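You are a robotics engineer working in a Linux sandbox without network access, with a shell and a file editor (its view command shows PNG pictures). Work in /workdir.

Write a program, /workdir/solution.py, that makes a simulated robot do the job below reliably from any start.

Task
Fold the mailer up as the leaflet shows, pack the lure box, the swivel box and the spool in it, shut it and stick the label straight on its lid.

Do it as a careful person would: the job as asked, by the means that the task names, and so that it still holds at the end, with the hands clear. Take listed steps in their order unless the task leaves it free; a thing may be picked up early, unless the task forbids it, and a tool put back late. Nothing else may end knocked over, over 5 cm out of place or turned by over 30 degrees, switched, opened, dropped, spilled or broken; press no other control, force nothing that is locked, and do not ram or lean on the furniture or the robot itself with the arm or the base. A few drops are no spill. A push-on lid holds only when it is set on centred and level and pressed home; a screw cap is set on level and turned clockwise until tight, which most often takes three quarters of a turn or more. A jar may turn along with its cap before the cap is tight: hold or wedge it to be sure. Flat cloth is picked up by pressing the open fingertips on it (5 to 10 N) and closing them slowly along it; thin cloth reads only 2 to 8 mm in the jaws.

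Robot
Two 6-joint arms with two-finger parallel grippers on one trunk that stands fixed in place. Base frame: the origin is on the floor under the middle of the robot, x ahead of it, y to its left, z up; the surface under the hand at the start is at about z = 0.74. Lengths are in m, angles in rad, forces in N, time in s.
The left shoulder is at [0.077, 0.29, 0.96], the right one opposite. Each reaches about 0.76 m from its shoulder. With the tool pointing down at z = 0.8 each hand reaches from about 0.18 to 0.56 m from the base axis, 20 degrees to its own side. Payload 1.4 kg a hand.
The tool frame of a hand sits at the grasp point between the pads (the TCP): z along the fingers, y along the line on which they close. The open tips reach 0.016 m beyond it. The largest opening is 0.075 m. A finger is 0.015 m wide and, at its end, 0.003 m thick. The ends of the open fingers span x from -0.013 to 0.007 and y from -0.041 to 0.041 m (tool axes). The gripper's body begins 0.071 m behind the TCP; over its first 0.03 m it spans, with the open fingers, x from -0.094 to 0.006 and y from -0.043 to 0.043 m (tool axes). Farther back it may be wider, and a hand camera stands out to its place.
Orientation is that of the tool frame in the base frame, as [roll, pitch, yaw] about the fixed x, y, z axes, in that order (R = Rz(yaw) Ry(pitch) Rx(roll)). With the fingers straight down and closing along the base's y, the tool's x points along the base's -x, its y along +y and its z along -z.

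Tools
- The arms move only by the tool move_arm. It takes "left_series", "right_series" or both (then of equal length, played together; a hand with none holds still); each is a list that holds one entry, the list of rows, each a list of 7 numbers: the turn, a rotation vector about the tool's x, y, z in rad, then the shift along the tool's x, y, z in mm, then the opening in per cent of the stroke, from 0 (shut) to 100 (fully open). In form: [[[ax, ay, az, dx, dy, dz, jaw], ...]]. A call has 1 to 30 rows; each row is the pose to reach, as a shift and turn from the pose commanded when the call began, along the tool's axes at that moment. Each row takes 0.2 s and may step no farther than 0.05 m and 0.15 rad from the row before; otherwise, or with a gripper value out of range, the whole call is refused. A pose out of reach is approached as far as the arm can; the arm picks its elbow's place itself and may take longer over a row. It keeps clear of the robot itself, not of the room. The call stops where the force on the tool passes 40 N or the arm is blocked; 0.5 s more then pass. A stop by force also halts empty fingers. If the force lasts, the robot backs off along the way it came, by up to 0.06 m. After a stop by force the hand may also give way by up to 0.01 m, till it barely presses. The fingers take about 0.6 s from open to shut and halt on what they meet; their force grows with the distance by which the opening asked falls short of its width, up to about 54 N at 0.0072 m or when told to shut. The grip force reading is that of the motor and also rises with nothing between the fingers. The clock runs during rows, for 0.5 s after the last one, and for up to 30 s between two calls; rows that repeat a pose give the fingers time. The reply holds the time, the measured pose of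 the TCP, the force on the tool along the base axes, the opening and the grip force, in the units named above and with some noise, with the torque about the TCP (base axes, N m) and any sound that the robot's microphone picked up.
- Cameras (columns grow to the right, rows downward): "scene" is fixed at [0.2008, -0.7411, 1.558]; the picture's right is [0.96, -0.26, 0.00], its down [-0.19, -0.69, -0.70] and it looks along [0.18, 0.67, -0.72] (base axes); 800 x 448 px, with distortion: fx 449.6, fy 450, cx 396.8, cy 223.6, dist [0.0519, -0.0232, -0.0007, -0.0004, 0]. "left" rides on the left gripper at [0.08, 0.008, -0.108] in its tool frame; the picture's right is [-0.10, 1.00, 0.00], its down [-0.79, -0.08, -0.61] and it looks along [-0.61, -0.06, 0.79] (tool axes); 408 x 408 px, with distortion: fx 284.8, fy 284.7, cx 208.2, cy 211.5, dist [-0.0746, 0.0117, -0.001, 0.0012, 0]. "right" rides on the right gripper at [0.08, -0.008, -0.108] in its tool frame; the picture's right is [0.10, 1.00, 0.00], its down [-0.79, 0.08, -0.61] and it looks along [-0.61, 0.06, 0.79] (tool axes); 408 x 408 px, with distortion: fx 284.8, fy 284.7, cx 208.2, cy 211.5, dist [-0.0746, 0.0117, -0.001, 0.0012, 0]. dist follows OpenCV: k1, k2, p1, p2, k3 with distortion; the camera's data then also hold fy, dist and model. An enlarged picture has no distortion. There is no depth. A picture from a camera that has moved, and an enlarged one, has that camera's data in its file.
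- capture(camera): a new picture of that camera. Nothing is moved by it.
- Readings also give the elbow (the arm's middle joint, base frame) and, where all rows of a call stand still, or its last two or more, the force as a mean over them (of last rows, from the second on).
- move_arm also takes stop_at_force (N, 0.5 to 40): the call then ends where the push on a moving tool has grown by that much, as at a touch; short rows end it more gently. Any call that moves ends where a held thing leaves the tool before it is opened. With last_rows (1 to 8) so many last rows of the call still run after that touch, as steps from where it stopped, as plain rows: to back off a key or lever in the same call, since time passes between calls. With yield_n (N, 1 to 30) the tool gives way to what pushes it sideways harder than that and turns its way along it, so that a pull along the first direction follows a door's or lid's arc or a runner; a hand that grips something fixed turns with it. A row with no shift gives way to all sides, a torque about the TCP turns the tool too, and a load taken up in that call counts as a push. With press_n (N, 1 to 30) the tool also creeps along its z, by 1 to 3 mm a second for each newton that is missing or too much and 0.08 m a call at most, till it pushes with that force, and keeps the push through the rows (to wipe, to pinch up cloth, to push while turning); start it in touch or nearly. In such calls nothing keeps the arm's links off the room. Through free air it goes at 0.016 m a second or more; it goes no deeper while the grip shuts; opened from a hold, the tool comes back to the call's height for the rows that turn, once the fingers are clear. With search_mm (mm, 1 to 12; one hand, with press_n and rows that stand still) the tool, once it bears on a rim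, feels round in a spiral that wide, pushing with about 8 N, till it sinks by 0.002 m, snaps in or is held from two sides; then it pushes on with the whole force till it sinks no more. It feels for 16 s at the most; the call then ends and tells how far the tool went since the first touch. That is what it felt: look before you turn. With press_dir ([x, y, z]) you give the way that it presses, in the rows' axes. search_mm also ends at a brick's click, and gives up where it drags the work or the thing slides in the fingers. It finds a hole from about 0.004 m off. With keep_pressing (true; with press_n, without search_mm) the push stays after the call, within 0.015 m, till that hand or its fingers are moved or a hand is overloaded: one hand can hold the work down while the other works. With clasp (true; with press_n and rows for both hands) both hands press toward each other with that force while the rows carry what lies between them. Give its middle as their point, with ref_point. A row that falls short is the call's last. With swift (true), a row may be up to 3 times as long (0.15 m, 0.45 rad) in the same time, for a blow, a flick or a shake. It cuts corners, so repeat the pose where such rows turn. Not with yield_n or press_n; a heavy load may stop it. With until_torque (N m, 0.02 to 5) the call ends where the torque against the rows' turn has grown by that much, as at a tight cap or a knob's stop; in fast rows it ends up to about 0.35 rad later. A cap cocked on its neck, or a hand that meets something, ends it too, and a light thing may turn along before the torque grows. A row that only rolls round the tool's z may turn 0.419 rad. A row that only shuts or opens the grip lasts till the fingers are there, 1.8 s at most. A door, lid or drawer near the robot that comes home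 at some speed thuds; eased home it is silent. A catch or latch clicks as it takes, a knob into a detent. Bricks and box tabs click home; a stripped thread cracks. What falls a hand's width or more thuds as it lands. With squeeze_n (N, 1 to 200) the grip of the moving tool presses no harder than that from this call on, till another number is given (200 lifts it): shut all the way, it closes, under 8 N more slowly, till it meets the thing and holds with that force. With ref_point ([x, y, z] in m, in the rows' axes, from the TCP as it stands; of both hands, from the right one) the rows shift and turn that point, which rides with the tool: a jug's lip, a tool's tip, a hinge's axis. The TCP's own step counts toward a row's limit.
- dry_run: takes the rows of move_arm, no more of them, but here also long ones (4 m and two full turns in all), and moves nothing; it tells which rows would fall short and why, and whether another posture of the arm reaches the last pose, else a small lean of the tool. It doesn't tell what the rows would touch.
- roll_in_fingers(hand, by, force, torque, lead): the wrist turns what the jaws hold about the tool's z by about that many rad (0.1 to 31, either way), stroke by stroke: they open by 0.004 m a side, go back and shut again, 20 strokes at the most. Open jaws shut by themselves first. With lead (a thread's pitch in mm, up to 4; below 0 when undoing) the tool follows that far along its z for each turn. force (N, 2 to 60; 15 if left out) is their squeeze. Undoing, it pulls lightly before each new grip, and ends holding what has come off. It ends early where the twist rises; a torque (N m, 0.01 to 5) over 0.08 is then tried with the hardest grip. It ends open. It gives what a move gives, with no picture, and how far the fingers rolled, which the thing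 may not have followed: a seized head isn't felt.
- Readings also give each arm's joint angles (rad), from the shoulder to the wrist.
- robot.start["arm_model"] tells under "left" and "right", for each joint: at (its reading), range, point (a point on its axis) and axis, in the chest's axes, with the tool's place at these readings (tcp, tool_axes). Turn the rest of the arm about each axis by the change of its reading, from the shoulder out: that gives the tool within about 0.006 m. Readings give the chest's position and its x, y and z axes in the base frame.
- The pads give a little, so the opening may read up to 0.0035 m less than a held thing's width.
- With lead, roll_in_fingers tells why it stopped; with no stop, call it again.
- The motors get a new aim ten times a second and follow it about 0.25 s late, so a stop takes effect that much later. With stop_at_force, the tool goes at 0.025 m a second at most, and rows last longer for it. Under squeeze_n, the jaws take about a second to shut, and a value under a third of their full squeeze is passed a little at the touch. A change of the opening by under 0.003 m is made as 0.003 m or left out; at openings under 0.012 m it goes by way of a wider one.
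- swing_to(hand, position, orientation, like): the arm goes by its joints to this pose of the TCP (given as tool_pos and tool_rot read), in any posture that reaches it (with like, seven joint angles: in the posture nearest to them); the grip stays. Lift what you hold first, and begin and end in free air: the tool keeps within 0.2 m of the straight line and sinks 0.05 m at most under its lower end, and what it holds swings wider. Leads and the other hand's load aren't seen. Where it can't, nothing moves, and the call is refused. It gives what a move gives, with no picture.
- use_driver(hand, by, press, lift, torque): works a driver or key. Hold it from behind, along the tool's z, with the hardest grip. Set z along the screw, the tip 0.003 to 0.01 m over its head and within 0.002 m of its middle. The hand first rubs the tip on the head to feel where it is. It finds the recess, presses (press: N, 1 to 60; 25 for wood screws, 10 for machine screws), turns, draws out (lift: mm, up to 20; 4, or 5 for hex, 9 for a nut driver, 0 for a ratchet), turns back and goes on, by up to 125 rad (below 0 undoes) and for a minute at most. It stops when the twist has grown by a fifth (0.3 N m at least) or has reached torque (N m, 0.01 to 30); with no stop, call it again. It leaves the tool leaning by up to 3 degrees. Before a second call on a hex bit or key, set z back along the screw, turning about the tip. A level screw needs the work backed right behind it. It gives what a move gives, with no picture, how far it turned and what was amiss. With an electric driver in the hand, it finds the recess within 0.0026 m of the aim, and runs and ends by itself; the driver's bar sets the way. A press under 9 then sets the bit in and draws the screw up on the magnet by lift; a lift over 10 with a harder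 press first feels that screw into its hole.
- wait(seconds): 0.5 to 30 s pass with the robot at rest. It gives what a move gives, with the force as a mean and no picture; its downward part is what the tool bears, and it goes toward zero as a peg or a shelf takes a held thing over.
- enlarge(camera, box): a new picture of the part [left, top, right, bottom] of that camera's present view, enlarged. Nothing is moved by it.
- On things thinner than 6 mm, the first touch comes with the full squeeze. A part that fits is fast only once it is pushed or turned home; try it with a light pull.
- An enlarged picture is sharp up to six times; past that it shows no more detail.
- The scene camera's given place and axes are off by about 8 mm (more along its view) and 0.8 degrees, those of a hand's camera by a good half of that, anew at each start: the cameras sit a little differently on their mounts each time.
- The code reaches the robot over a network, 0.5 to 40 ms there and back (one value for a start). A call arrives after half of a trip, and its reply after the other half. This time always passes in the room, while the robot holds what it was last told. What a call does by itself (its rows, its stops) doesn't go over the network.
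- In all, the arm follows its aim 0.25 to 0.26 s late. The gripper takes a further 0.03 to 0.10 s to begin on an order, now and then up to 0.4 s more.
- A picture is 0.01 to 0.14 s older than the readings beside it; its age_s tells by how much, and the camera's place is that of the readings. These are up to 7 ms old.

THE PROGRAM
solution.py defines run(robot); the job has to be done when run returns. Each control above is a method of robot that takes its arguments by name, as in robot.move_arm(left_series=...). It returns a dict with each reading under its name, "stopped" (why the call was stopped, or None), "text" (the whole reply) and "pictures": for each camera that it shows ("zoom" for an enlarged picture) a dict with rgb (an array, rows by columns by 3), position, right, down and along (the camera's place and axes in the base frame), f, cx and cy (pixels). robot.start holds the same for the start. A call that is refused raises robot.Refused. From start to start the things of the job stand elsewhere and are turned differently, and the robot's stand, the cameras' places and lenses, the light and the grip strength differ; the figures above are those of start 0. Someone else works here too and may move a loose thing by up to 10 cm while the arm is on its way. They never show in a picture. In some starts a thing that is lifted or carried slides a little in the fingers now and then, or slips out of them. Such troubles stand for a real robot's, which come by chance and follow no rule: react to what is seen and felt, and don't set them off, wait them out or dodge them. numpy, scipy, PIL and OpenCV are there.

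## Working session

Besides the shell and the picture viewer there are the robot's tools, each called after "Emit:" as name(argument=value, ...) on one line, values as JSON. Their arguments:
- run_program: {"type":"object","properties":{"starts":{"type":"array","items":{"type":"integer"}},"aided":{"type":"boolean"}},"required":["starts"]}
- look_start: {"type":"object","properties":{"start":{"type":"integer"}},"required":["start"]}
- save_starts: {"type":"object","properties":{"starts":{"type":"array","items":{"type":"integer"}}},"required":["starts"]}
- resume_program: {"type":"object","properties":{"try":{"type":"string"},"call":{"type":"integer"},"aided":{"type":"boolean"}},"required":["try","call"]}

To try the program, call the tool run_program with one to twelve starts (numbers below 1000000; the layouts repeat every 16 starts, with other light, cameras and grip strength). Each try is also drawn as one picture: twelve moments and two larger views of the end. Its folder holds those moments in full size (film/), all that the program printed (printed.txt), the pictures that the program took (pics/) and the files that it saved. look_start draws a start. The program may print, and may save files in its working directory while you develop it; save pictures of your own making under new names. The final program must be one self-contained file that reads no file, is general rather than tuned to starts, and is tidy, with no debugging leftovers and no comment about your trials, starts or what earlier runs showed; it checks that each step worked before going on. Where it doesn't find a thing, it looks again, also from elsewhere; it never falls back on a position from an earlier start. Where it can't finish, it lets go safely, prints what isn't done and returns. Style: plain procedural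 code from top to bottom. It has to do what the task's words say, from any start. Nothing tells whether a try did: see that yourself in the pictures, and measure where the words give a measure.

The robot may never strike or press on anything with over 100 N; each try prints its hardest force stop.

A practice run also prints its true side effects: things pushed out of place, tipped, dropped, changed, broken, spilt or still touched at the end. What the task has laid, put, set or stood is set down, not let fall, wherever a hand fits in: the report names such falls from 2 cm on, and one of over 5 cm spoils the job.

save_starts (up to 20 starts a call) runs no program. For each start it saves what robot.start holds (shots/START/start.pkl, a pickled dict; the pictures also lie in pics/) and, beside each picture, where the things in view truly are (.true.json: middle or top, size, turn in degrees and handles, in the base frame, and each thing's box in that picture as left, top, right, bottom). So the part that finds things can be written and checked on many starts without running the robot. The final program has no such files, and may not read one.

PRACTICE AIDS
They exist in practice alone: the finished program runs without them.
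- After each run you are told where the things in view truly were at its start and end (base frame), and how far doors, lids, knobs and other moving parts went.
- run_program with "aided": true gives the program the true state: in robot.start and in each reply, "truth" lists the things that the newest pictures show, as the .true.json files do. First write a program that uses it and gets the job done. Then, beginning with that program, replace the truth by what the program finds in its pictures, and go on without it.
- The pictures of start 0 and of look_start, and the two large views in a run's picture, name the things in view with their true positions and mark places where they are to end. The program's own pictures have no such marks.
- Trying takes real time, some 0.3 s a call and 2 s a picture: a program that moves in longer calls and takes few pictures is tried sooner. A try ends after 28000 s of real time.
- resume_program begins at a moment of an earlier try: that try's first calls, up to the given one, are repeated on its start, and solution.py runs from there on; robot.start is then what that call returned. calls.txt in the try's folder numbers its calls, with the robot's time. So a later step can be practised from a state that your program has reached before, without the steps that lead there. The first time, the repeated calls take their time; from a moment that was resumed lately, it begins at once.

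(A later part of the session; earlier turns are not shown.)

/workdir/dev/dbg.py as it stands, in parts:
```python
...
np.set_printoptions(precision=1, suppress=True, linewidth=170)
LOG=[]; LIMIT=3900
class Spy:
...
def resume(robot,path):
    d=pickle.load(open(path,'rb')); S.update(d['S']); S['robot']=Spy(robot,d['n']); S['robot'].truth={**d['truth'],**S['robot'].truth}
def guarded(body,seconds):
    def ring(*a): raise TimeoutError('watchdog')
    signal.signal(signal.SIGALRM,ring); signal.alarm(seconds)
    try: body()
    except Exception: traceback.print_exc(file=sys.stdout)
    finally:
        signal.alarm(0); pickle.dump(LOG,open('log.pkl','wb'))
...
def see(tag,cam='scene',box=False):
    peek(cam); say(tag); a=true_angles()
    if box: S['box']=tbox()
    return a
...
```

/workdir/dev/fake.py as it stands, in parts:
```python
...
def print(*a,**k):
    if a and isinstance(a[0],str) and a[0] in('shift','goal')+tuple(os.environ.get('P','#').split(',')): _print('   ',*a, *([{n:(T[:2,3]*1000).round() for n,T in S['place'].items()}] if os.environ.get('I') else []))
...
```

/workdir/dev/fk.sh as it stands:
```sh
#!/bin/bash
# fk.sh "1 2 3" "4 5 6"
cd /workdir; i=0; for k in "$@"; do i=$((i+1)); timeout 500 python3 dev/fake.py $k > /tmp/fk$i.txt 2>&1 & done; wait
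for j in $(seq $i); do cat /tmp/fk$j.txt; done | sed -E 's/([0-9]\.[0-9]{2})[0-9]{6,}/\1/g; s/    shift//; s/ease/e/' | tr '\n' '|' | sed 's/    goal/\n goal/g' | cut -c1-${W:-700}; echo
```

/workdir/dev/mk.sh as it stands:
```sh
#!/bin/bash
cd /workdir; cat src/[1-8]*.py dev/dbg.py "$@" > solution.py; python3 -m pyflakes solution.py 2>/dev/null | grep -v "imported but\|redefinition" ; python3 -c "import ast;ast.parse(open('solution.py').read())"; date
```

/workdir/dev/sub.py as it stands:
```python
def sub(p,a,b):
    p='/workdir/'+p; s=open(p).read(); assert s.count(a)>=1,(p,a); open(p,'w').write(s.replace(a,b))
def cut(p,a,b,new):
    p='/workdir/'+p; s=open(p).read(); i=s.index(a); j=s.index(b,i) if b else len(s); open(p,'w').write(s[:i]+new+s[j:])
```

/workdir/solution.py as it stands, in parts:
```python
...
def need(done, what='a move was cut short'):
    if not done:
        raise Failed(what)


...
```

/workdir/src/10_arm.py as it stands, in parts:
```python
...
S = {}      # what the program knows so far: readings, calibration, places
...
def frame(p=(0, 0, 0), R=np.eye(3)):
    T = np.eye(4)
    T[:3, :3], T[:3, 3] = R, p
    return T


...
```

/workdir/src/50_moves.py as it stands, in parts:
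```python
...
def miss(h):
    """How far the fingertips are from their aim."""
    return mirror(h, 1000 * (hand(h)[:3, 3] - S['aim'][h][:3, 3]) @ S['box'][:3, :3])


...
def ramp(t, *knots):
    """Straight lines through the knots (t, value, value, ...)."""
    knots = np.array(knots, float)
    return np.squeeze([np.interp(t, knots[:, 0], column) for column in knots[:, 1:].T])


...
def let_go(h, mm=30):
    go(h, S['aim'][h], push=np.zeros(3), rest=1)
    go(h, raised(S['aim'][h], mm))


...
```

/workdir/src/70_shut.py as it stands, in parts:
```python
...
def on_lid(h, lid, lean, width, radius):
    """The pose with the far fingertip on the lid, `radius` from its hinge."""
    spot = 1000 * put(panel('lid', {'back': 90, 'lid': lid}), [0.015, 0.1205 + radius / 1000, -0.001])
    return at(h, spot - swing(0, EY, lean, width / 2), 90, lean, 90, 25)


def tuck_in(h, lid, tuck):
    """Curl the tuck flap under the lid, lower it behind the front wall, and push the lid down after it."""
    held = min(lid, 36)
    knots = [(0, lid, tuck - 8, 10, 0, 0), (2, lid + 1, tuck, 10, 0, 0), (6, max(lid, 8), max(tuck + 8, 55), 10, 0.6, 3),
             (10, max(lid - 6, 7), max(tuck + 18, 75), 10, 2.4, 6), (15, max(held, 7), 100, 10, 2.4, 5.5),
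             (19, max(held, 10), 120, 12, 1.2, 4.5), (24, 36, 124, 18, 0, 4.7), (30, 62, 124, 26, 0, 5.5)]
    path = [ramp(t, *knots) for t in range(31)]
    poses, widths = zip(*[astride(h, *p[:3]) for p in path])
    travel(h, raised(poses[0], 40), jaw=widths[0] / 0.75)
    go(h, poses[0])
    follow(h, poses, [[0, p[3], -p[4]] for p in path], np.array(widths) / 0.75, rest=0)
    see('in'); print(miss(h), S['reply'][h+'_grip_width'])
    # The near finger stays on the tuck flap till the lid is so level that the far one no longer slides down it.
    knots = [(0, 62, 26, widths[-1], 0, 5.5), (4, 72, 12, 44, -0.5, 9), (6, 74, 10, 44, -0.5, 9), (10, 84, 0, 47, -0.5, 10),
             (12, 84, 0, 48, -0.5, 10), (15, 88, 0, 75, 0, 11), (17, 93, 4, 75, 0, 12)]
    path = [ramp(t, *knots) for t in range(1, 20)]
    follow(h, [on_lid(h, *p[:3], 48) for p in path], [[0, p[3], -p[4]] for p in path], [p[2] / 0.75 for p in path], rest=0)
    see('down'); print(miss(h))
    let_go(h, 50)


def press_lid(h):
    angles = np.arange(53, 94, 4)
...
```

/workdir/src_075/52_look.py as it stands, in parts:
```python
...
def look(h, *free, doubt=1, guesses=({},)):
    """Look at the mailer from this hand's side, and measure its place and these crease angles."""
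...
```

```bash
cd /workdir && cat /tmp/fk.out; cat > /tmp/p4.py <<'EOF'
exec(open('dev/sub.py').read())
f='src/70_shut.py'
sub(f,"(19, max(held, 10), 120, 12, 1.2, 4.5), (24, 36, 124, 18, 0, 4.7), (30, 62, 124, 26, 0, 5.5)]","(19, max(held, 10), 122, 12, 1.4, 5), (25, 40, 125, 19, 0.6, 5.2), (30, 62, 124, 26, 0, 6)]")
sub(f,"(0, 62, 26, widths[-1], 0, 5.5)","(0, 62, 26, widths[-1], 0, 6)")
EOF
python3 /tmp/p4.py; cat > dev/e41.py <<'EOF'
S['mute']=('lfe','lbe','lO','lT','lI','rfe','rbe','rO','rT','rI','B')
DZ,DY,FY=4,0,-1.2
def run(robot):
    def body():
        global follow
        resume(robot,'/workdir/runs/075_start31/state_T.pkl'); h='left'
        lid,tuck=look(h,'lid','tuck',doubt=1.5)
        S['box']=S['box']@frame([0,DY/1000,DZ/1000]); F=follow
        def follow(h,poses,forces=None,*a,**k): return F(h,poses,None if forces is None else np.array(forces)+[0,FY,0],*a,**k)
        tuck_in(h,lid,tuck); see('end')
    guarded(body,330)
EOF
dev/mk.sh dev/e41.py
```

```text
 goal [402. -37.] -106.0 0.22 0.46| left [402. -37.] -105.99 e 29 29| right [396. -37.] -105.99 e 24 30| left [402. -37.] -105.99 e 38 38| left [421. -61.] -72.0 e 38 22| left [420. -45.] -90.0 e -90 29| right [420. -45.] -90.0 e 69 69| right [420. -45.] -80.0 e -3 20|FAILED the label is not straight on the lid|1 rows 3882 pick.l cl=-50; push_blank.l ap=-58; push_blank.r ap=-58; slide_to.l ap=-44; take_label.r cl=-70; twist_off.r cl=-37; lay_label.r cl=-18|
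 goal [452.  95.] -92.0 0.37 0.56| left [445.  79.] -92.0 e 49 38| right [439.  63.] -92.0 e 19 28| left [439.  71.] -92.0 e 18 25| left [483.  33.] -54.0 e 38 25| left [483.  33.] -96.00 e -94 40| right [483.  33.] -88.0 e -46 38| right [483.  33.] -64.0 e -34 20|2 rows 3723 twist_off.r cl=-1|
 goal [414.  60.] -100.0 0.32 0.56| left [414.  60.] -100.00 e 35 35| right [414.  52.] -98.00 e 18 31| left [414.  52.] -96.00 e 24 28| left [470.   9.] -58.00 e 34 22| left [458.  44.] -84.0 e -93 21| right [458.  44.] -84.0 e 46 46| right [464.  25.] -59.99 e 4 25|FAILED the label is not straight on the lid|3 rows 3961 twist_off.r cl=-1|
 goal [458.  68.] -94.0 0.26 0.62| left [458.  68.] -94.0 e 48 48| right [458.  68.] -94.0 e 43 43| left [458.  68.] -94.0 e 27 27| left [483.  36.] -54.0 e 48 25| left [482.  36.] -86.0 e -87 23| right [482.  36.] -86.0 e 57 57| right [483.  33.] -59.99 e -34 21|FAILED the label is not straight on the lid|4 rows 3607 take_label.r cl=-5; twist_off.r cl=-1|
 goal [438. -37.] -100.0 0.21 0.47| left [438. -37.] -100.00 e 39 39| right [438. -37.] -100.00 e 36 36| left [438. -37.] -100.00 e 47 47| left [439. -45.] -68.0 e 38 24| left [438. -42.] -88.0 e -86 25| right [438. -42.] -88.0 e 66 66| right [439. -45.] -68.0 e -31 22|5 rows 3662 pick.l cl=-43; twist_off.r cl=-1|
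 goal [463.  60.] -92.0 0.27 0.60| left [463.  60.] -92.0 e 44 44| right [463.  52.] -92.0 e 26 33| left [463.  52.] -92.0 e 36 36| left [477.  25.] -56.0 e 39 24| left [476.  25.] -86.0 e -85 34| right [476.  25.] -86.0 e 57 57| right [476.  25.] -70.0 e -35 24|FAILED the label is not straight on the lid|6 rows 3634 take_label.r cl=-49; twist_off.r cl=-21; lay_label.r cl=-6|
 goal [432.  -2.] -102.0 0.21 0.52| left [407.  25.] -110.0 e 10 19| right [395.   1.] -106.0 e -32 34| left [389.   6.] -92.0 e -11 24| left [439. -45.] -68.0 e 34 24| left [432.  25.] -82.0 e -90 23| right [432.  25.] -82.0 e 65 65| right [451.  -2.] -59.99 e -10 24|7 rows 3791 push_blank.l ap=3; push_blank.r ap=3; twist_off.r cl=-1|
 goal [420.  33.] -96.00 0.26 0.53| left [414.  36.] -98.0 e 19 27| right [413.  25.] -92.0 e 8 34| left [413.  25.] -90.0 e 21 28| left [457. -10.] -62.0 e 34 22| left [457. -10.] -100.0 e -90 36| right [457. -10.] -92.0 e -35 33| right [457. -10.] -64.0 e -35 23|FAILED the label is not straight on the lid|8 rows 3711 twist_off.r cl=-1|
 goal [470.  60.] -92.0 0.30 0.62| left [470.  60.] -91.99 e 47 47| right [470.  60.] -91.99 e 34 34| left [470.  60.] -91.99 e 45 45| left [483.  36.] -54.0 e 38 25| left [482.  36.] -86.0 e -84 23| right [482.  36.] -86.0 e 58 58| right [483.  33.] -58.00 e -34 22|FAILED the label is not straight on the lid|9 rows 3615 twist_off.r cl=-1|
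 goal [458. -37.] -96.00 0.26 0.48| left [458. -37.] -96.00 e 47 47| right [458. -37.] -96.00 e 29 29| left [458. -37.] -96.00 e 48 48| left [457. -29.] -64.0 e 39 28| left [457. -26.] -90.0 e -90 41| right [457. -26.] -90.0 e 64 64| right [457. -26.] -62.0 e -34 28|FAILED the label is not straight on the lid|10 rows 3595 pick.l cl=-8; lift_front_edge.l ap=0; take_label.r cl=-52; twist_off.r cl=-20; lay_label.r cl=-4|
 goal [476.  68.] -92.0 0.32 0.57| left [476.  68.] -92.00 e 19 19| right [476.  68.] -92.0 e 24 24| left [476.  68.] -92.00 e 28 28| left [489.  44.] -52.0 e 39 26| left [476.  76.] -84.0 e -99 23| right [476.  76.] -84.0 e 39 39| right [488.  41.] -64.0 e 2 19|11 rows 3876 push_blank.l ap=4; push_blank.r ap=4 cl=-7; twist_off.r cl=-1|
 goal [451.  84.] -94.0 0.27 0.61| left [419. 106.] -108.0 e 10 18| right [413.  76.] -98.0 e -37 27| left [389.  95.] -86.0 e -8 27| left [482.  41.] -54.0 e 38 24| left [433. 130.] -78.0 e -89 23| right [433. 130.] -74.0 e 16 31| right [457.  76.] -54.0 e -21 21|FAILED the label is not straight on the lid|12 rows 3781 twist_off.r cl=-1|
 goal [432.  17.] -100.0 0.21 0.55| left [432.  17.] -100.00 e 37 37| right [432.  17.] -100.00 e 43 43| left [432.  17.] -100.00 e 40 40| left [457. -10.] -62.0 e 56 22| left [457. -10.] -88.0 e -82 44| right [457. -10.] -88.0 e 69 69| right [457. -10.] -70.0 e -34 26|FAILED the label is not straight on the lid|13 rows 3510 take_label.r cl=-94; twist_off.r cl=-61; lay_label.r cl=-48|
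 goal [420. -37.] -104.0 0.26 0.45| left [420. -37.] -104.00 e 34 34| right [414. -45.] -104.00 e 28 39| left [420. -37.] -104.00 e 38 38| left [426. -53.] -70.0 e 51 19| left [426. -45.] -90.0 e -79 30| right [426. -45.] -90.0 e 69 69| right [426. -45.] -78.0 e -37 24|14 rows 3735 take_label.r cl=-5; twist_off.r cl=-1|
 goal [445. -29.] -98.0 0.20 0.50| left [445. -29.] -97.99 e 58 58| right [445. -29.] -97.99 e 29 29| left [445. -29.] -97.99 e 45 45| left [445. -29.] -66.0 e 39 23| left [445. -29.] -88.0 e -77 39| right [445. -29.] -88.0 e 69 69| right [445. -26.] -70.0 e -35 23|FAILED the label is not straight on the lid|15 rows 3491 take_label.r cl=-107; twist_off.r cl=-74; lay_label.r cl=-60|

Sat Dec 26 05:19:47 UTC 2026
```

Emit:
resume_program(try="075_start31", call=334, aided=true)

```text
start 31: the program ran to its end; ended at 684 s after 12 calls; force stops 0; side effects: none; picture: runs/081_start31/film.png
truly, at the start (base frame, m): mailer middle [0.375, -0.062, 0.741], turned -99.0 degrees; lure box middle [0.56, 0.316, 0.748], turned 125.0 degrees; mailer inside top [0.379, -0.063, 0.743], turned -99.0 degrees; swivel box middle [0.45, 0.324, 0.748], turned 16.0 degrees; spool middle [0.543, 0.095, 0.748], turned 102.0 degrees; label middle [0.34, -0.455, 0.815], turned -110.0 degrees; mailer right front ear middle [0.277, -0.159, 0.741], turned to -0.0 degrees (shut 90.0, open 0.0); mailer front wall middle [0.293, -0.049, 0.741], turned to -0.0 degrees (shut 90.0, open 0.0); mailer left front ear middle [0.311, 0.06, 0.741], turned to -0.0 degrees (shut 90.0, open 0.0); mailer left wall top middle [0.402, 0.106, 0.741], turned to 0.0 degrees (shut 90.0, open 0.0); mailer left inner wall middle [0.408, 0.144, 0.741], turned to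 0.0 degrees (shut 90.0, open 0.0); mailer right outer wall middle [0.355, -0.19, 0.741], turned to -0.0 degrees (shut 90.0, open 0.0); mailer left outer wall middle [0.396, 0.066, 0.741], turned to -0.0 degrees (shut 90.0, open 0.0); mailer right wall top middle [0.349, -0.23, 0.741], turned to 0.0 degrees (shut 90.0, open 0.0); mailer right inner wall middle [0.343, -0.268, 0.741], turned to 0.0 degrees (shut 90.0, open 0.0); mailer right back ear middle [0.439, -0.184, 0.741], turned to 0.0 degrees (shut 90.0, open 0.0)
truly, at the end (base frame, m): mailer middle [0.487, 0.0, 0.741], turned -65.0 degrees; lure box middle [0.49, 0.003, 0.768], turned 118.0 degrees; mailer inside top [0.491, 0.002, 0.743], turned -65.0 degrees; swivel box middle [0.479, 0.036, 0.751], turned 25.0 degrees; spool middle [0.503, -0.02, 0.751], turned -155.0 degrees; label middle [0.34, -0.455, 0.815], turned -110.0 degrees; mailer lid middle [0.488, 0.0, 0.812], turned to 91.5 degrees (shut 90.0, open 0.0); mailer left wall top middle [0.449, 0.082, 0.815], turned to 82.5 degrees (shut 90.0, open 0.0); mailer front wall middle [0.444, -0.02, 0.778], turned to 89.3 degrees (shut 90.0, open 0.0); mailer tuck flap middle [0.447, -0.019, 0.777], turned to 88.1 degrees (shut 90.0, open 0.0); mailer left lid wing middle [0.455, 0.076, 0.786], turned to 89.2 degrees (shut 90.0, open 0.0); mailer left inner wall middle [0.451, 0.078, 0.78], turned to 96.9 degrees (shut 90.0, open 0.0); mailer right wall top middle [0.526, -0.082, 0.814], turned to 90.6 degrees (shut 90.0, open 0.0); mailer left outer wall middle [0.448, 0.085, 0.778], turned to 89.7 degrees (shut 90.0, open 0.0); mailer back wall middle [0.53, 0.02, 0.778], turned to 91.0 degrees (shut 90.0, open 0.0); mailer right lid wing middle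 [0.525, -0.073, 0.786], turned to 89.2 degrees (shut 90.0, open 0.0)
truly, parts that move: mailer right front ear turns from 90 (shut) to 0 (open) degrees: -0 at the start, -0 to 89.4 on the way, 89.4 at the end; mailer front wall turns from 90 (shut) to 0 (open) degrees: -0 at the start, -0 to 90.1 on the way, 89.3 at the end; mailer left front ear turns from 90 (shut) to 0 (open) degrees: -0 at the start, -0 to -0 on the way, -0 at the end; mailer left wall top turns from 90 (shut) to 0 (open) degrees: 0 at the start, 0 to 82.7 on the way, 82.5 at the end; mailer left inner wall turns from 90 (shut) to 0 (open) degrees: 0 at the start, 0 to 96.9 on the way, 96.9 at the end; mailer right outer wall turns from 90 (shut) to 0 (open) degrees: -0 at the start, -0 to 89.6 on the way, 89.6 at the end; mailer left outer wall turns from 90 (shut) to 0 (open) degrees: -0 at the start, -0 to 89.7 on the way, 89.7 at the end; mailer right wall top turns from 90 (shut) to 0 (open) degrees: 0 at the start, 0 to 90.9 on the way, 90.6 at the end
  [336] look l 1.00 M(474,-15,-65) err(-0,-3,-0.3) Lid=6/5 Tuck=39/40
[341] in: M(484,-2,741,y-64,t0) F=90 Lid=70 Tuck=106 lW=89 rW=89
[  3.8 -14.6  -6.1] 0.0453
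[343] down: M(487,0,741,y-65,t0) F=89 Lid=92 Tuck=88 lW=89 rW=89
[ 4.  -0.2 -5.8]
[346] end: M(487,0,741,y-65,t0) F=89 Lid=92 Tuck=88 lW=89 rW=89
```

```bash
cd /workdir && sed -i 's/^DZ,DY,FY=.*/DZ,DY,FY=-3,0,0.8/' dev/e41.py && dev/mk.sh dev/e41.py
```

```text
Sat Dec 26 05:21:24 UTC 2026
```

Emit:
resume_program(try="075_start31", call=334, aided=true)

```text
start 31: the program ran to its end; ended at 688 s after 16 calls; force stops 0; side effects: tackle mailer lid is still touched; tackle mailer flap is still touched; picture: runs/082_start31/film.png
truly, at the start (base frame, m): mailer middle [0.375, -0.062, 0.741], turned -99.0 degrees; lure box middle [0.56, 0.316, 0.748], turned 125.0 degrees; mailer inside top [0.379, -0.063, 0.743], turned -99.0 degrees; swivel box middle [0.45, 0.324, 0.748], turned 16.0 degrees; spool middle [0.543, 0.095, 0.748], turned 102.0 degrees; label middle [0.34, -0.455, 0.815], turned -110.0 degrees; mailer right front ear middle [0.277, -0.159, 0.741], turned to -0.0 degrees (shut 90.0, open 0.0); mailer front wall middle [0.293, -0.049, 0.741], turned to -0.0 degrees (shut 90.0, open 0.0); mailer left front ear middle [0.311, 0.06, 0.741], turned to -0.0 degrees (shut 90.0, open 0.0); mailer left wall top middle [0.402, 0.106, 0.741], turned to 0.0 degrees (shut 90.0, open 0.0); mailer left inner wall middle [0.408, 0.144, 0.741], turned to 0.0 degrees (shut 90.0, open 0.0); mailer right outer wall middle [0.355, -0.19, 0.741], turned to -0.0 degrees (shut 90.0, open 0.0); mailer left outer wall middle [0.396, 0.066, 0.741], turned to -0.0 degrees (shut 90.0, open 0.0); mailer right wall top middle [0.349, -0.23, 0.741], turned to 0.0 degrees (shut 90.0, open 0.0); mailer right inner wall middle [0.343, -0.268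, 0.741], turned to 0.0 degrees (shut 90.0, open 0.0); mailer right back ear middle [0.439, -0.184, 0.741], turned to 0.0 degrees (shut 90.0, open 0.0)
truly, at the end (base frame, m): mailer middle [0.456, -0.02, 0.742], turned -64.0 degrees; lure box middle [0.46, -0.016, 0.769], turned 118.0 degrees; mailer inside top [0.46, -0.019, 0.743], turned -64.0 degrees; swivel box middle [0.448, 0.017, 0.751], turned 26.0 degrees; spool middle [0.473, -0.039, 0.752], turned -153.0 degrees; label middle [0.34, -0.455, 0.815], turned -110.0 degrees; mailer tuck flap middle [0.448, -0.025, 0.892], turned to 92.8 degrees (shut 90.0, open 0.0); mailer lid middle [0.487, -0.005, 0.859], turned to 14.8 degrees (shut 90.0, open 0.0); mailer left lid wing middle [0.427, 0.058, 0.85], turned to 87.3 degrees (shut 90.0, open 0.0); mailer left wall top middle [0.416, 0.06, 0.815], turned to 82.4 degrees (shut 90.0, open 0.0); mailer front wall middle [0.413, -0.042, 0.778], turned to 89.5 degrees (shut 90.0, open 0.0); mailer right lid wing middle [0.501, -0.091, 0.85], turned to 87.7 degrees (shut 90.0, open 0.0); mailer back wall middle [0.498, 0.001, 0.778], turned to 90.8 degrees (shut 90.0, open 0.0); mailer left inner wall middle [0.418, 0.057, 0.78], turned to 97.0 degrees (shut 90.0, open 0.0); mailer left outer wall middle [0.414, 0.063, 0.778], turned to 89.7 degrees (shut 90.0, open 0.0); mailer right wall top middle [0.497, -0.101, 0.815], turned to 90.4 degrees (shut 90.0, open 0.0)
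truly, parts that move: mailer right front ear turns from 90 (shut) to 0 (open) degrees: -0 at the start, -0 to 89.4 on the way, 89.4 at the end; mailer front wall turns from 90 (shut) to 0 (open) degrees: -0 at the start, -0 to 89.5 on the way, 89.5 at the end; mailer left front ear turns from 90 (shut) to 0 (open) degrees: -0 at the start, -0 to -0 on the way, -0 at the end; mailer left wall top turns from 90 (shut) to 0 (open) degrees: 0 at the start, 0 to 82.7 on the way, 82.4 at the end; mailer left inner wall turns from 90 (shut) to 0 (open) degrees: 0 at the start, 0 to 97 on the way, 97 at the end; mailer right outer wall turns from 90 (shut) to 0 (open) degrees: -0 at the start, -0 to 89.6 on the way, 89.6 at the end; mailer left outer wall turns from 90 (shut) to 0 (open) degrees: -0 at the start, -0 to 89.7 on the way, 89.7 at the end; mailer right wall top turns from 90 (shut) to 0 (open) degrees: 0 at the start, 0 to 90.9 on the way, 90.4 at the end
  [336] look l 1.00 M(474,-15,-65) err(-0,-3,-0.3) Lid=6/5 Tuck=39/40
[341] in: M(484,-3,741,y-64,t0) F=90 Lid=40 Tuck=139 lW=88 rW=88
[1.1 9.7 6.5] 0.0449
  ! 342 stopped in row 5 (left hand): the held thing left the tool; the commanded pose is now the measured one []
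[347] down: M(477,-7,741,y-64,t0) F=90 Lid=35 Tuck=120 lW=88 rW=88
[-0.4 25.4  8.2]
[350] end: M(456,-20,742,y-64,t0) F=90 Lid=15 Tuck=93 lW=87 rW=88
```

```bash
cd /workdir && cat > /tmp/p5.py <<'EOF'
exec(open('dev/sub.py').read())
f='src/70_shut.py'
sub(f,"(19, max(held, 10), 122, 12, 1.4, 5), (25, 40, 125, 19, 0.6, 5.2), (30, 62, 124, 26, 0, 6)]","(19, max(held, 10), 121, 12, 1.2, 4.7), (25, 40, 124, 19, 0.1, 4.8), (30, 62, 124, 26, -0.2, 5.5)]")
cut(f,"    # The near finger stays","    see('down'); print(miss(h))\n    let_go(h, 50)\n\n\ndef press",'''    pull = 0.2
    for _ in range(3):
        if miss(h)[1] > -2:
            pull += min((miss(h)[1] + 5) / 8, 1.3)
            follow(h, poses[-1:] * 3, [0, -pull, -5.5])
            see('pulled'); print(pull, miss(h))
    # The near finger stays on the tuck flap till the lid is so level that the far one no longer slides down it.
    knots = [(0, 62, 26, widths[-1], pull, 5.5), (4, 72, 12, 44, pull, 9), (6, 74, 10, 44, pull, 9), (10, 84, 0, 47, 0.5 + pull / 2, 10),
             (12, 84, 0, 48, 0.5 + pull / 2, 10), (15, 88, 0, 75, pull / 2, 11), (17, 93, 4, 75, 0, 12)]
    path = [ramp(t, *knots) for t in range(1, 20)]
    follow(h, [on_lid(h, *p[:3], 48) for p in path], [[0, -p[3], -p[4]] for p in path], [p[2] / 0.75 for p in path], rest=0)
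''')
EOF
python3 /tmp/p5.py; sed -i 's/^DZ,DY,FY=.*/DZ,DY,FY=-3,0,1.1/' dev/e41.py && dev/mk.sh dev/e41.py
```

```text
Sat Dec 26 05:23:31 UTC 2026
```

Emit:
resume_program(try="075_start31", call=334, aided=true)

```text
start 31: the program ran to its end; ended at 688 s after 18 calls; force stops 0; side effects: none; picture: runs/083_start31/film.png
truly, at the start (base frame, m): mailer middle [0.375, -0.062, 0.741], turned -99.0 degrees; lure box middle [0.56, 0.316, 0.748], turned 125.0 degrees; mailer inside top [0.379, -0.063, 0.743], turned -99.0 degrees; swivel box middle [0.45, 0.324, 0.748], turned 16.0 degrees; spool middle [0.543, 0.095, 0.748], turned 102.0 degrees; label middle [0.34, -0.455, 0.815], turned -110.0 degrees; mailer right front ear middle [0.277, -0.159, 0.741], turned to -0.0 degrees (shut 90.0, open 0.0); mailer front wall middle [0.293, -0.049, 0.741], turned to -0.0 degrees (shut 90.0, open 0.0); mailer left front ear middle [0.311, 0.06, 0.741], turned to -0.0 degrees (shut 90.0, open 0.0); mailer left wall top middle [0.402, 0.106, 0.741], turned to 0.0 degrees (shut 90.0, open 0.0); mailer left inner wall middle [0.408, 0.144, 0.741], turned to 0.0 degrees (shut 90.0, open 0.0); mailer right outer wall middle [0.355, -0.19, 0.741], turned to -0.0 degrees (shut 90.0, open 0.0); mailer left outer wall middle [0.396, 0.066, 0.741], turned to -0.0 degrees (shut 90.0, open 0.0); mailer right wall top middle [0.349, -0.23, 0.741], turned to 0.0 degrees (shut 90.0, open 0.0); mailer right inner wall middle [0.343, -0.268, 0.741], turned to 0.0 degrees (shut 90.0, open 0.0); mailer right back ear middle [0.439, -0.184, 0.741], turned to 0.0 degrees (shut 90.0, open 0.0)
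truly, at the end (base frame, m): mailer middle [0.481, -0.004, 0.741], turned -64.0 degrees; lure box middle [0.485, 0.0, 0.768], turned 118.0 degrees; mailer inside top [0.484, -0.002, 0.743], turned -64.0 degrees; swivel box middle [0.473, 0.034, 0.751], turned 26.0 degrees; spool middle [0.498, -0.023, 0.751], turned -154.0 degrees; label middle [0.34, -0.455, 0.815], turned -110.0 degrees; mailer lid middle [0.481, -0.004, 0.814], turned to 89.4 degrees (shut 90.0, open 0.0); mailer left wall top middle [0.441, 0.077, 0.815], turned to 82.3 degrees (shut 90.0, open 0.0); mailer tuck flap middle [0.44, -0.024, 0.781], turned to 90.3 degrees (shut 90.0, open 0.0); mailer front wall middle [0.438, -0.025, 0.778], turned to 89.3 degrees (shut 90.0, open 0.0); mailer left lid wing middle [0.446, 0.071, 0.788], turned to 89.2 degrees (shut 90.0, open 0.0); mailer left inner wall middle [0.443, 0.074, 0.78], turned to 97.1 degrees (shut 90.0, open 0.0); mailer left outer wall middle [0.44, 0.08, 0.778], turned to 89.7 degrees (shut 90.0, open 0.0); mailer back wall middle [0.523, 0.017, 0.778], turned to 91.0 degrees (shut 90.0, open 0.0); mailer right wall top middle [0.521, -0.085, 0.815], turned to 90.3 degrees (shut 90.0, open 0.0); mailer right lid wing middle [0.519, -0.077, 0.788], turned to 89.2 degrees (shut 90.0, open 0.0)
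truly, parts that move: mailer right front ear turns from 90 (shut) to 0 (open) degrees: -0 at the start, -0 to 89.4 on the way, 89.4 at the end; mailer front wall turns from 90 (shut) to 0 (open) degrees: -0 at the start, -0 to 89.5 on the way, 89.3 at the end; mailer left front ear turns from 90 (shut) to 0 (open) degrees: -0 at the start, -0 to -0 on the way, -0 at the end; mailer left wall top turns from 90 (shut) to 0 (open) degrees: 0 at the start, 0 to 82.7 on the way, 82.3 at the end; mailer left inner wall turns from 90 (shut) to 0 (open) degrees: 0 at the start, 0 to 97.1 on the way, 97.1 at the end; mailer right outer wall turns from 90 (shut) to 0 (open) degrees: -0 at the start, -0 to 89.6 on the way, 89.6 at the end; mailer left outer wall turns from 90 (shut) to 0 (open) degrees: -0 at the start, -0 to 89.7 on the way, 89.7 at the end; mailer right wall top turns from 90 (shut) to 0 (open) degrees: 0 at the start, 0 to 90.9 on the way, 90.3 at the end
  [336] look l 1.00 M(474,-15,-65) err(-0,-3,-0.3) Lid=6/5 Tuck=39/40
[341] in: M(484,-3,741,y-64,t0) F=90 Lid=43 Tuck=138 lW=88 rW=88
[0.4 8.7 7.3] 0.0432
[343] pulled: M(484,-3,741,y-64,t0) F=90 Lid=44 Tuck=138 lW=88 rW=88
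1.5 [0.3 7.5 5.7]
[345] pulled: M(484,-3,741,y-64,t0) F=90 Lid=50 Tuck=136 lW=89 rW=89
2.8 [0.1 5.1 3.6]
[347] pulled: M(484,-3,741,y-64,t0) F=90 Lid=56 Tuck=135 lW=89 rW=89
4.0648941168179 [-0.3  2.7  1. ]
[349] down: M(481,-3,741,y-64,t0) F=89 Lid=92 Tuck=88 lW=89 rW=89
[2.2 8.8 0.5]
[352] end: M(481,-4,741,y-64,t0) F=89 Lid=89 Tuck=90 lW=89 rW=89
```

```bash
cd /workdir && cat > /tmp/p6.py <<'EOF'
exec(open('dev/sub.py').read())
f='src/70_shut.py'
sub(f,"        else:\n            tuck_in(h, lid, tuck)","        else:\n            need(lid < 42, 'the tuck flap lies outside the front wall')\n            tuck_in(h, lid, tuck)")
sub(f,"            pull += min((miss(h)[1] + 5) / 8, 1.3)","            pull = min(pull + min((miss(h)[1] + 5) / 8, 1.3), 3.2)")
sub('dev/dbg.py',"LIMIT=3900","LIMIT=3300")
EOF
python3 /tmp/p6.py; dev/mk.sh dev/e40.py; tail -3 solution.py; W=300 dev/fk.sh "2" "5" 
```

```text
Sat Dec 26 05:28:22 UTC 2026
    finally: sys.stdout=out
    L=open('out.txt').read().split('\n'); print(round(time.time()-t0),'s;',' | '.join([l for l in L if l.startswith('==')][-1:]+[l[:230] for l in L if 'FAILED' in l or 'Error' in l]))
def run(robot): stages(robot)

 goal [452.  95.] -92.0 0.37 0.56| left [445.  79.] -92.0 e 49 38| right [439.  63.] -92.0 e 19 28| left [439.  71.] -92.0 e 18 25| left [483.  33.] -54.0 e 38 25| left [483.  33.] -96.00 e -94 40| right [483.  33.] -88.0 e -46 38| right [483.  33.] -64.0 e -34 20|2 rows 3744 twist_off.r cl=-1|
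 goal [438. -37.] -100.0 0.21 0.47| left [438. -37.] -100.00 e 39 39| right [438. -37.] -100.00 e 36 36| left [438. -37.] -100.00 e 47 47| left [439. -45.] -68.0 e 38 24| left [438. -42.] -88.0 e -86 25| right [438. -42.] -88.0 e 66 66| right [439. -45.] -68.0 e -31 22|5 rows 3683 pick.l cl=-43; twi
```

Emit:
run_program(starts=[32,33,34,35,36,38,39,40,42,43,44,46], aided=true)

```text
start 32: the program ran to its end; ended at 853 s after 420 calls; force stops 0; side effects: none; picture: runs/084_start32/film.png
truly, at the start (base frame, m): mailer middle [0.403, -0.021, 0.741], turned -100.0 degrees; lure box middle [0.64, 0.154, 0.748], turned 14.0 degrees; mailer inside top [0.407, -0.022, 0.743], turned -100.0 degrees; swivel box middle [0.357, 0.381, 0.748], turned -87.0 degrees; spool middle [0.608, 0.283, 0.748], turned -90.0 degrees; label middle [0.443, -0.424, 0.815], turned -69.0 degrees; mailer right front ear middle [0.303, -0.116, 0.741], turned to -0.0 degrees (shut 90.0, open 0.0); mailer right outer wall middle [0.381, -0.149, 0.741], turned to -0.0 degrees (shut 90.0, open 0.0); mailer right wall top middle [0.374, -0.188, 0.741], turned to 0.0 degrees (shut 90.0, open 0.0); mailer front wall middle [0.32, -0.007, 0.741], turned to -0.0 degrees (shut 90.0, open 0.0); mailer right inner wall middle [0.368, -0.227, 0.741], turned to 0.0 degrees (shut 90.0, open 0.0); mailer right back ear middle [0.465, -0.144, 0.741], turned to 0.0 degrees (shut 90.0, open 0.0); mailer back wall middle [0.486, -0.035, 0.741], turned to -0.0 degrees (shut 90.0, open 0.0); mailer left front ear middle [0.34, 0.102, 0.741], turned to -0.0 degrees (shut 90.0, open 0.0); mailer right lid wing middle [0.547, -0.156, 0.741], turned to 0.0 degrees (shut 90.0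, open 0.0); mailer left outer wall middle [0.425, 0.107, 0.741], turned to -0.0 degrees (shut 90.0, open 0.0)
truly, at the end (base frame, m): mailer middle [0.503, 0.058, 0.741], turned -64.0 degrees; label middle [0.509, 0.045, 0.814], turned -62.0 degrees; label feeder middle [0.49, -0.406, 0.777], turned -69.0 degrees; mailer left wall top middle [0.463, 0.139, 0.815], turned to 82.4 degrees (shut 90.0, open 0.0); mailer left front ear middle [0.439, 0.127, 0.777], turned to 89.4 degrees (shut 90.0, open 0.0); mailer left outer wall middle [0.462, 0.142, 0.778], turned to 89.7 degrees (shut 90.0, open 0.0); mailer left lid wing middle [0.47, 0.132, 0.786], turned to 91.8 degrees (shut 90.0, open 0.0); mailer lid middle [0.503, 0.058, 0.812], turned to 91.5 degrees (shut 90.0, open 0.0); mailer front wall middle [0.46, 0.036, 0.778], turned to 89.3 degrees (shut 90.0, open 0.0); mailer tuck flap middle [0.462, 0.038, 0.777], turned to 88.2 degrees (shut 90.0, open 0.0); mailer back wall middle [0.545, 0.078, 0.778], turned to 91.0 degrees (shut 90.0, open 0.0); mailer right front ear middle [0.518, -0.035, 0.777], turned to 89.4 degrees (shut 90.0, open 0.0); mailer right wall top middle [0.542, -0.023, 0.815], turned to 89.5 degrees (shut 90.0, open 0.0)
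truly, parts that move: mailer right front ear turns from 90 (shut) to 0 (open) degrees: -0 at the start, -0 to 167.7 on the way, 89.4 at the end; mailer right outer wall turns from 90 (shut) to 0 (open) degrees: -0 at the start, -0 to 90.1 on the way, 89.6 at the end; mailer right wall top turns from 90 (shut) to 0 (open) degrees: 0 at the start, 0 to 91.5 on the way, 89.5 at the end; mailer front wall turns from 90 (shut) to 0 (open) degrees: -0 at the start, -0.2 to 91.1 on the way, 89.3 at the end; mailer right inner wall turns from 90 (shut) to 0 (open) degrees: 0 at the start, 0 to 111.5 on the way, 90 at the end; mailer right back ear turns from 90 (shut) to 0 (open) degrees: 0 at the start, -1.7 to 126.7 on the way, 89.4 at the end; mailer back wall turns from 90 (shut) to 0 (open) degrees: -0 at the start, -0 to 91.1 on the way, 91 at the end; mailer left front ear turns from 90 (shut) to 0 (open) degrees: -0 at the start, -0 to 166.3 on the way, 89.4 at the end
1117 s; == end 420 853

start 33: the program ran to its end; ended at 923 s after 464 calls; force stops 0; side effects: none; picture: runs/084_start33/film.png
truly, at the start (base frame, m): mailer middle [0.478, -0.111, 0.741], turned -173.0 degrees; lure box middle [0.569, 0.213, 0.748], turned 32.0 degrees; mailer inside top [0.479, -0.115, 0.743], turned -173.0 degrees; swivel box middle [0.404, 0.155, 0.748], turned 34.0 degrees; spool middle [0.563, 0.09, 0.748], turned -62.0 degrees; label middle [0.341, -0.488, 0.815], turned -94.0 degrees; mailer right back ear middle [0.378, -0.205, 0.741], turned to 0.0 degrees (shut 90.0, open 0.0); mailer right outer wall middle [0.349, -0.126, 0.741], turned to -0.0 degrees (shut 90.0, open 0.0); mailer right wall top middle [0.31, -0.13, 0.741],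 turned to 0.0 degrees (shut 90.0, open 0.0); mailer right inner wall middle [0.271, -0.135, 0.741], turned to 0.0 degrees (shut 90.0, open 0.0); mailer right lid wing middle [0.39, -0.287, 0.741], turned to 0.0 degrees (shut 90.0, open 0.0); mailer right front ear middle [0.359, -0.042, 0.741], turned to -0.0 degrees (shut 90.0, open 0.0); mailer back wall middle [0.488, -0.194, 0.741], turned to -0.0 degrees (shut 90.0, open 0.0); mailer lid middle [0.497, -0.276, 0.741], turned to -0.0 degrees (shut 90.0, open 0.0); mailer front wall middle [0.469, -0.028, 0.741], turned to -0.0 degrees (shut 90.0, open 0.0); mailer tuck flap middle [0.507, -0.354, 0.741], turned to -0.0 degrees (shut 90.0, open 0.0)
truly, at the end (base frame, m): mailer middle [0.425, -0.045, 0.741], turned -81.0 degrees; label middle [0.429, -0.068, 0.815], turned -79.0 degrees; label feeder middle [0.391, -0.492, 0.777], turned -94.0 degrees; mailer right wall top middle [0.44, -0.134, 0.815], turned to 90.3 degrees (shut 90.0, open 0.0); mailer right front ear middle [0.413, -0.139, 0.777], turned to 89.4 degrees (shut 90.0, open 0.0); mailer right outer wall middle [0.441, -0.138, 0.778], turned to 89.6 degrees (shut 90.0, open 0.0); mailer right inner wall middle [0.439, -0.131, 0.779], turned to 89.2 degrees (shut 90.0, open 0.0); mailer right lid wing middle [0.442, -0.126, 0.786], turned to 90.3 degrees (shut 90.0, open 0.0); mailer front wall middle [0.378, -0.053, 0.778], turned to 89.3 degrees (shut 90.0, open 0.0); mailer tuck flap middle [0.381, -0.053, 0.777], turned to 88.1 degrees (shut 90.0, open 0.0); mailer lid middle [0.426, -0.045, 0.812], turned to 91.5 degrees (shut 90.0, open 0.0); mailer left wall top middle [0.411, 0.044, 0.815], turned to 81.7 degrees (shut 90.0, open 0.0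); mailer left front ear middle [0.384, 0.039, 0.777], turned to 89.4 degrees (shut 90.0, open 0.0); mailer left outer wall middle [0.41, 0.047, 0.778], turned to 89.7 degrees (shut 90.0, open 0.0); mailer left inner wall middle [0.411, 0.04, 0.78], turned to 97.7 degrees (shut 90.0, open 0.0); mailer left lid wing middle [0.415, 0.036, 0.786], turned to 90.3 degrees (shut 90.0, open 0.0)
truly, parts that move: mailer right back ear turns from 90 (shut) to 0 (open) degrees: 0 at the start, -1.4 to 124.6 on the way, 89.4 at the end; mailer right outer wall turns from 90 (shut) to 0 (open) degrees: -0 at the start, -0 to 90.2 on the way, 89.6 at the end; mailer right wall top turns from 90 (shut) to 0 (open) degrees: 0 at the start, 0 to 92.4 on the way, 90.3 at the end; mailer right inner wall turns from 90 (shut) to 0 (open) degrees: 0 at the start, -0.1 to 108 on the way, 89.2 at the end; mailer right lid wing turns from 90 (shut) to 0 (open) degrees: 0 at the start, 0 to 164.2 on the way, 90.3 at the end; mailer right front ear turns from 90 (shut) to 0 (open) degrees: -0 at the start, -0 to 167.1 on the way, 89.4 at the end; mailer back wall turns from 90 (shut) to 0 (open) degrees: -0 at the start, -0 to 91.1 on the way, 91 at the end; mailer lid turns from 90 (shut) to 0 (open) degrees: -0 at the start, -1.1 to 91.5 on the way, 91.5 at the end
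1221 s; == end 464 923

start 34: the program ran to its end; ended at 490 s after 253 calls; force stops 0; side effects: none; picture: runs/084_start34/film.png
truly, at the start (base frame, m): mailer middle [0.468, -0.023, 0.741], turned -80.0 degrees; lure box middle [0.467, 0.388, 0.748], turned -25.0 degrees; mailer inside top [0.472, -0.023, 0.743], turned -80.0 degrees; swivel box middle [0.696, 0.338, 0.748], turned -46.0 degrees; spool middle [0.581, 0.271, 0.748], turned 166.0 degrees; label middle [0.647, -0.343, 0.815], turned -63.0 degrees; mailer right front ear middle [0.406, -0.147, 0.741], turned to -0.0 degrees (shut 90.0, open 0.0); mailer front wall middle [0.386, -0.038, 0.741], turned to -0.0 degrees (shut 90.0, open 0.0); mailer left inner wall middle [0.432, 0.182, 0.741], turned to 0.0 degrees (shut 90.0, open 0.0); mailer left wall top middle [0.439, 0.144, 0.741], turned to 0.0 degrees (shut 90.0, open 0.0); mailer left outer wall middle [0.446, 0.105, 0.741], turned to -0.0 degrees (shut 90.0, open 0.0); mailer left front ear middle [0.368, 0.072, 0.741], turned to -0.0 degrees (shut 90.0, open 0.0); mailer right outer wall middle [0.49, -0.151, 0.741], turned to -0.0 degrees (shut 90.0, open 0.0); mailer right wall top middle [0.497, -0.191, 0.741], turned to 0.0 degrees (shut 90.0, open 0.0); mailer right inner wall middle [0.504, -0.229, 0.741], turned to 0.0 degrees (shut 90.0, open 0.0); mailer left back ear middle [0.53, 0.1, 0.741], turned to 0.0 degrees (shut 90.0, open 0.0)
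truly, at the end (base frame, m): mailer middle [0.503, 0.106, 0.762], turned -86.0 degrees; swivel box middle [0.696, 0.338, 0.748], turned -46.0 degrees; label middle [0.647, -0.343, 0.815], turned -63.0 degrees; mailer left front ear middle [0.449, 0.213, 0.817], turned to 12.1 degrees (shut 90.0, open 0.0); mailer left inner wall middle [0.489, 0.314, 0.763], turned to -1.0 degrees (shut 90.0, open 0.0); mailer left wall top middle [0.492, 0.276, 0.762], turned to 1.3 degrees (shut 90.0, open 0.0); mailer left outer wall middle [0.494, 0.236, 0.762], turned to 0.0 degrees (shut 90.0, open 0.0); mailer front wall middle [0.451, 0.103, 0.818], turned to 50.8 degrees (shut 90.0, open 0.0); mailer left back ear middle [0.574, 0.211, 0.76], turned to 61.0 degrees (shut 90.0, open 0.0); mailer right inner wall middle [0.517, -0.102, 0.763], turned to -0.0 degrees (shut 90.0, open 0.0); mailer right front ear middle [0.478, 0.015, 0.821], turned to 91.1 degrees (shut 90.0, open 0.0); mailer right wall top middle [0.514, -0.063, 0.763], turned to 0.0 degrees (shut 90.0, open 0.0)
truly, parts that move: mailer right front ear turns from 90 (shut) to 0 (open) degrees: -0 at the start, -0 to 167.2 on the way, 91.1 at the end; mailer front wall turns from 90 (shut) to 0 (open) degrees: -0 at the start, -0.6 to 88.9 on the way, 50.8 at the end; mailer left inner wall turns from 90 (shut) to 0 (open) degrees: 0 at the start, -1 to 8.3 on the way, -1 at the end; mailer left wall top turns from 90 (shut) to 0 (open) degrees: 0 at the start, -0.1 to 8.9 on the way, 1.3 at the end; mailer left outer wall turns from 90 (shut) to 0 (open) degrees: -0 at the start, -0 to 3.6 on the way, 0 at the end; mailer left front ear turns from 90 (shut) to 0 (open) degrees: -0 at the start, -0 to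 12.3 on the way, 12.1 at the end; mailer right outer wall turns from 90 (shut) to 0 (open) degrees: -0 at the start, -0 to 6.3 on the way, 0.6 at the end; mailer right wall top turns from 90 (shut) to 0 (open) degrees: 0 at the start, -0.1 to 0 on the way, 0 at the end
577 s; == E2 232 451 | FAILED fold the side did not fold flat ['fold_up:1614', 'fold_side:1593', 'lock_side:1537', 'need:924']

start 35: the program ran to its end; ended at 908 s after 461 calls; force stops 0; side effects: none; picture: runs/084_start35/film.png
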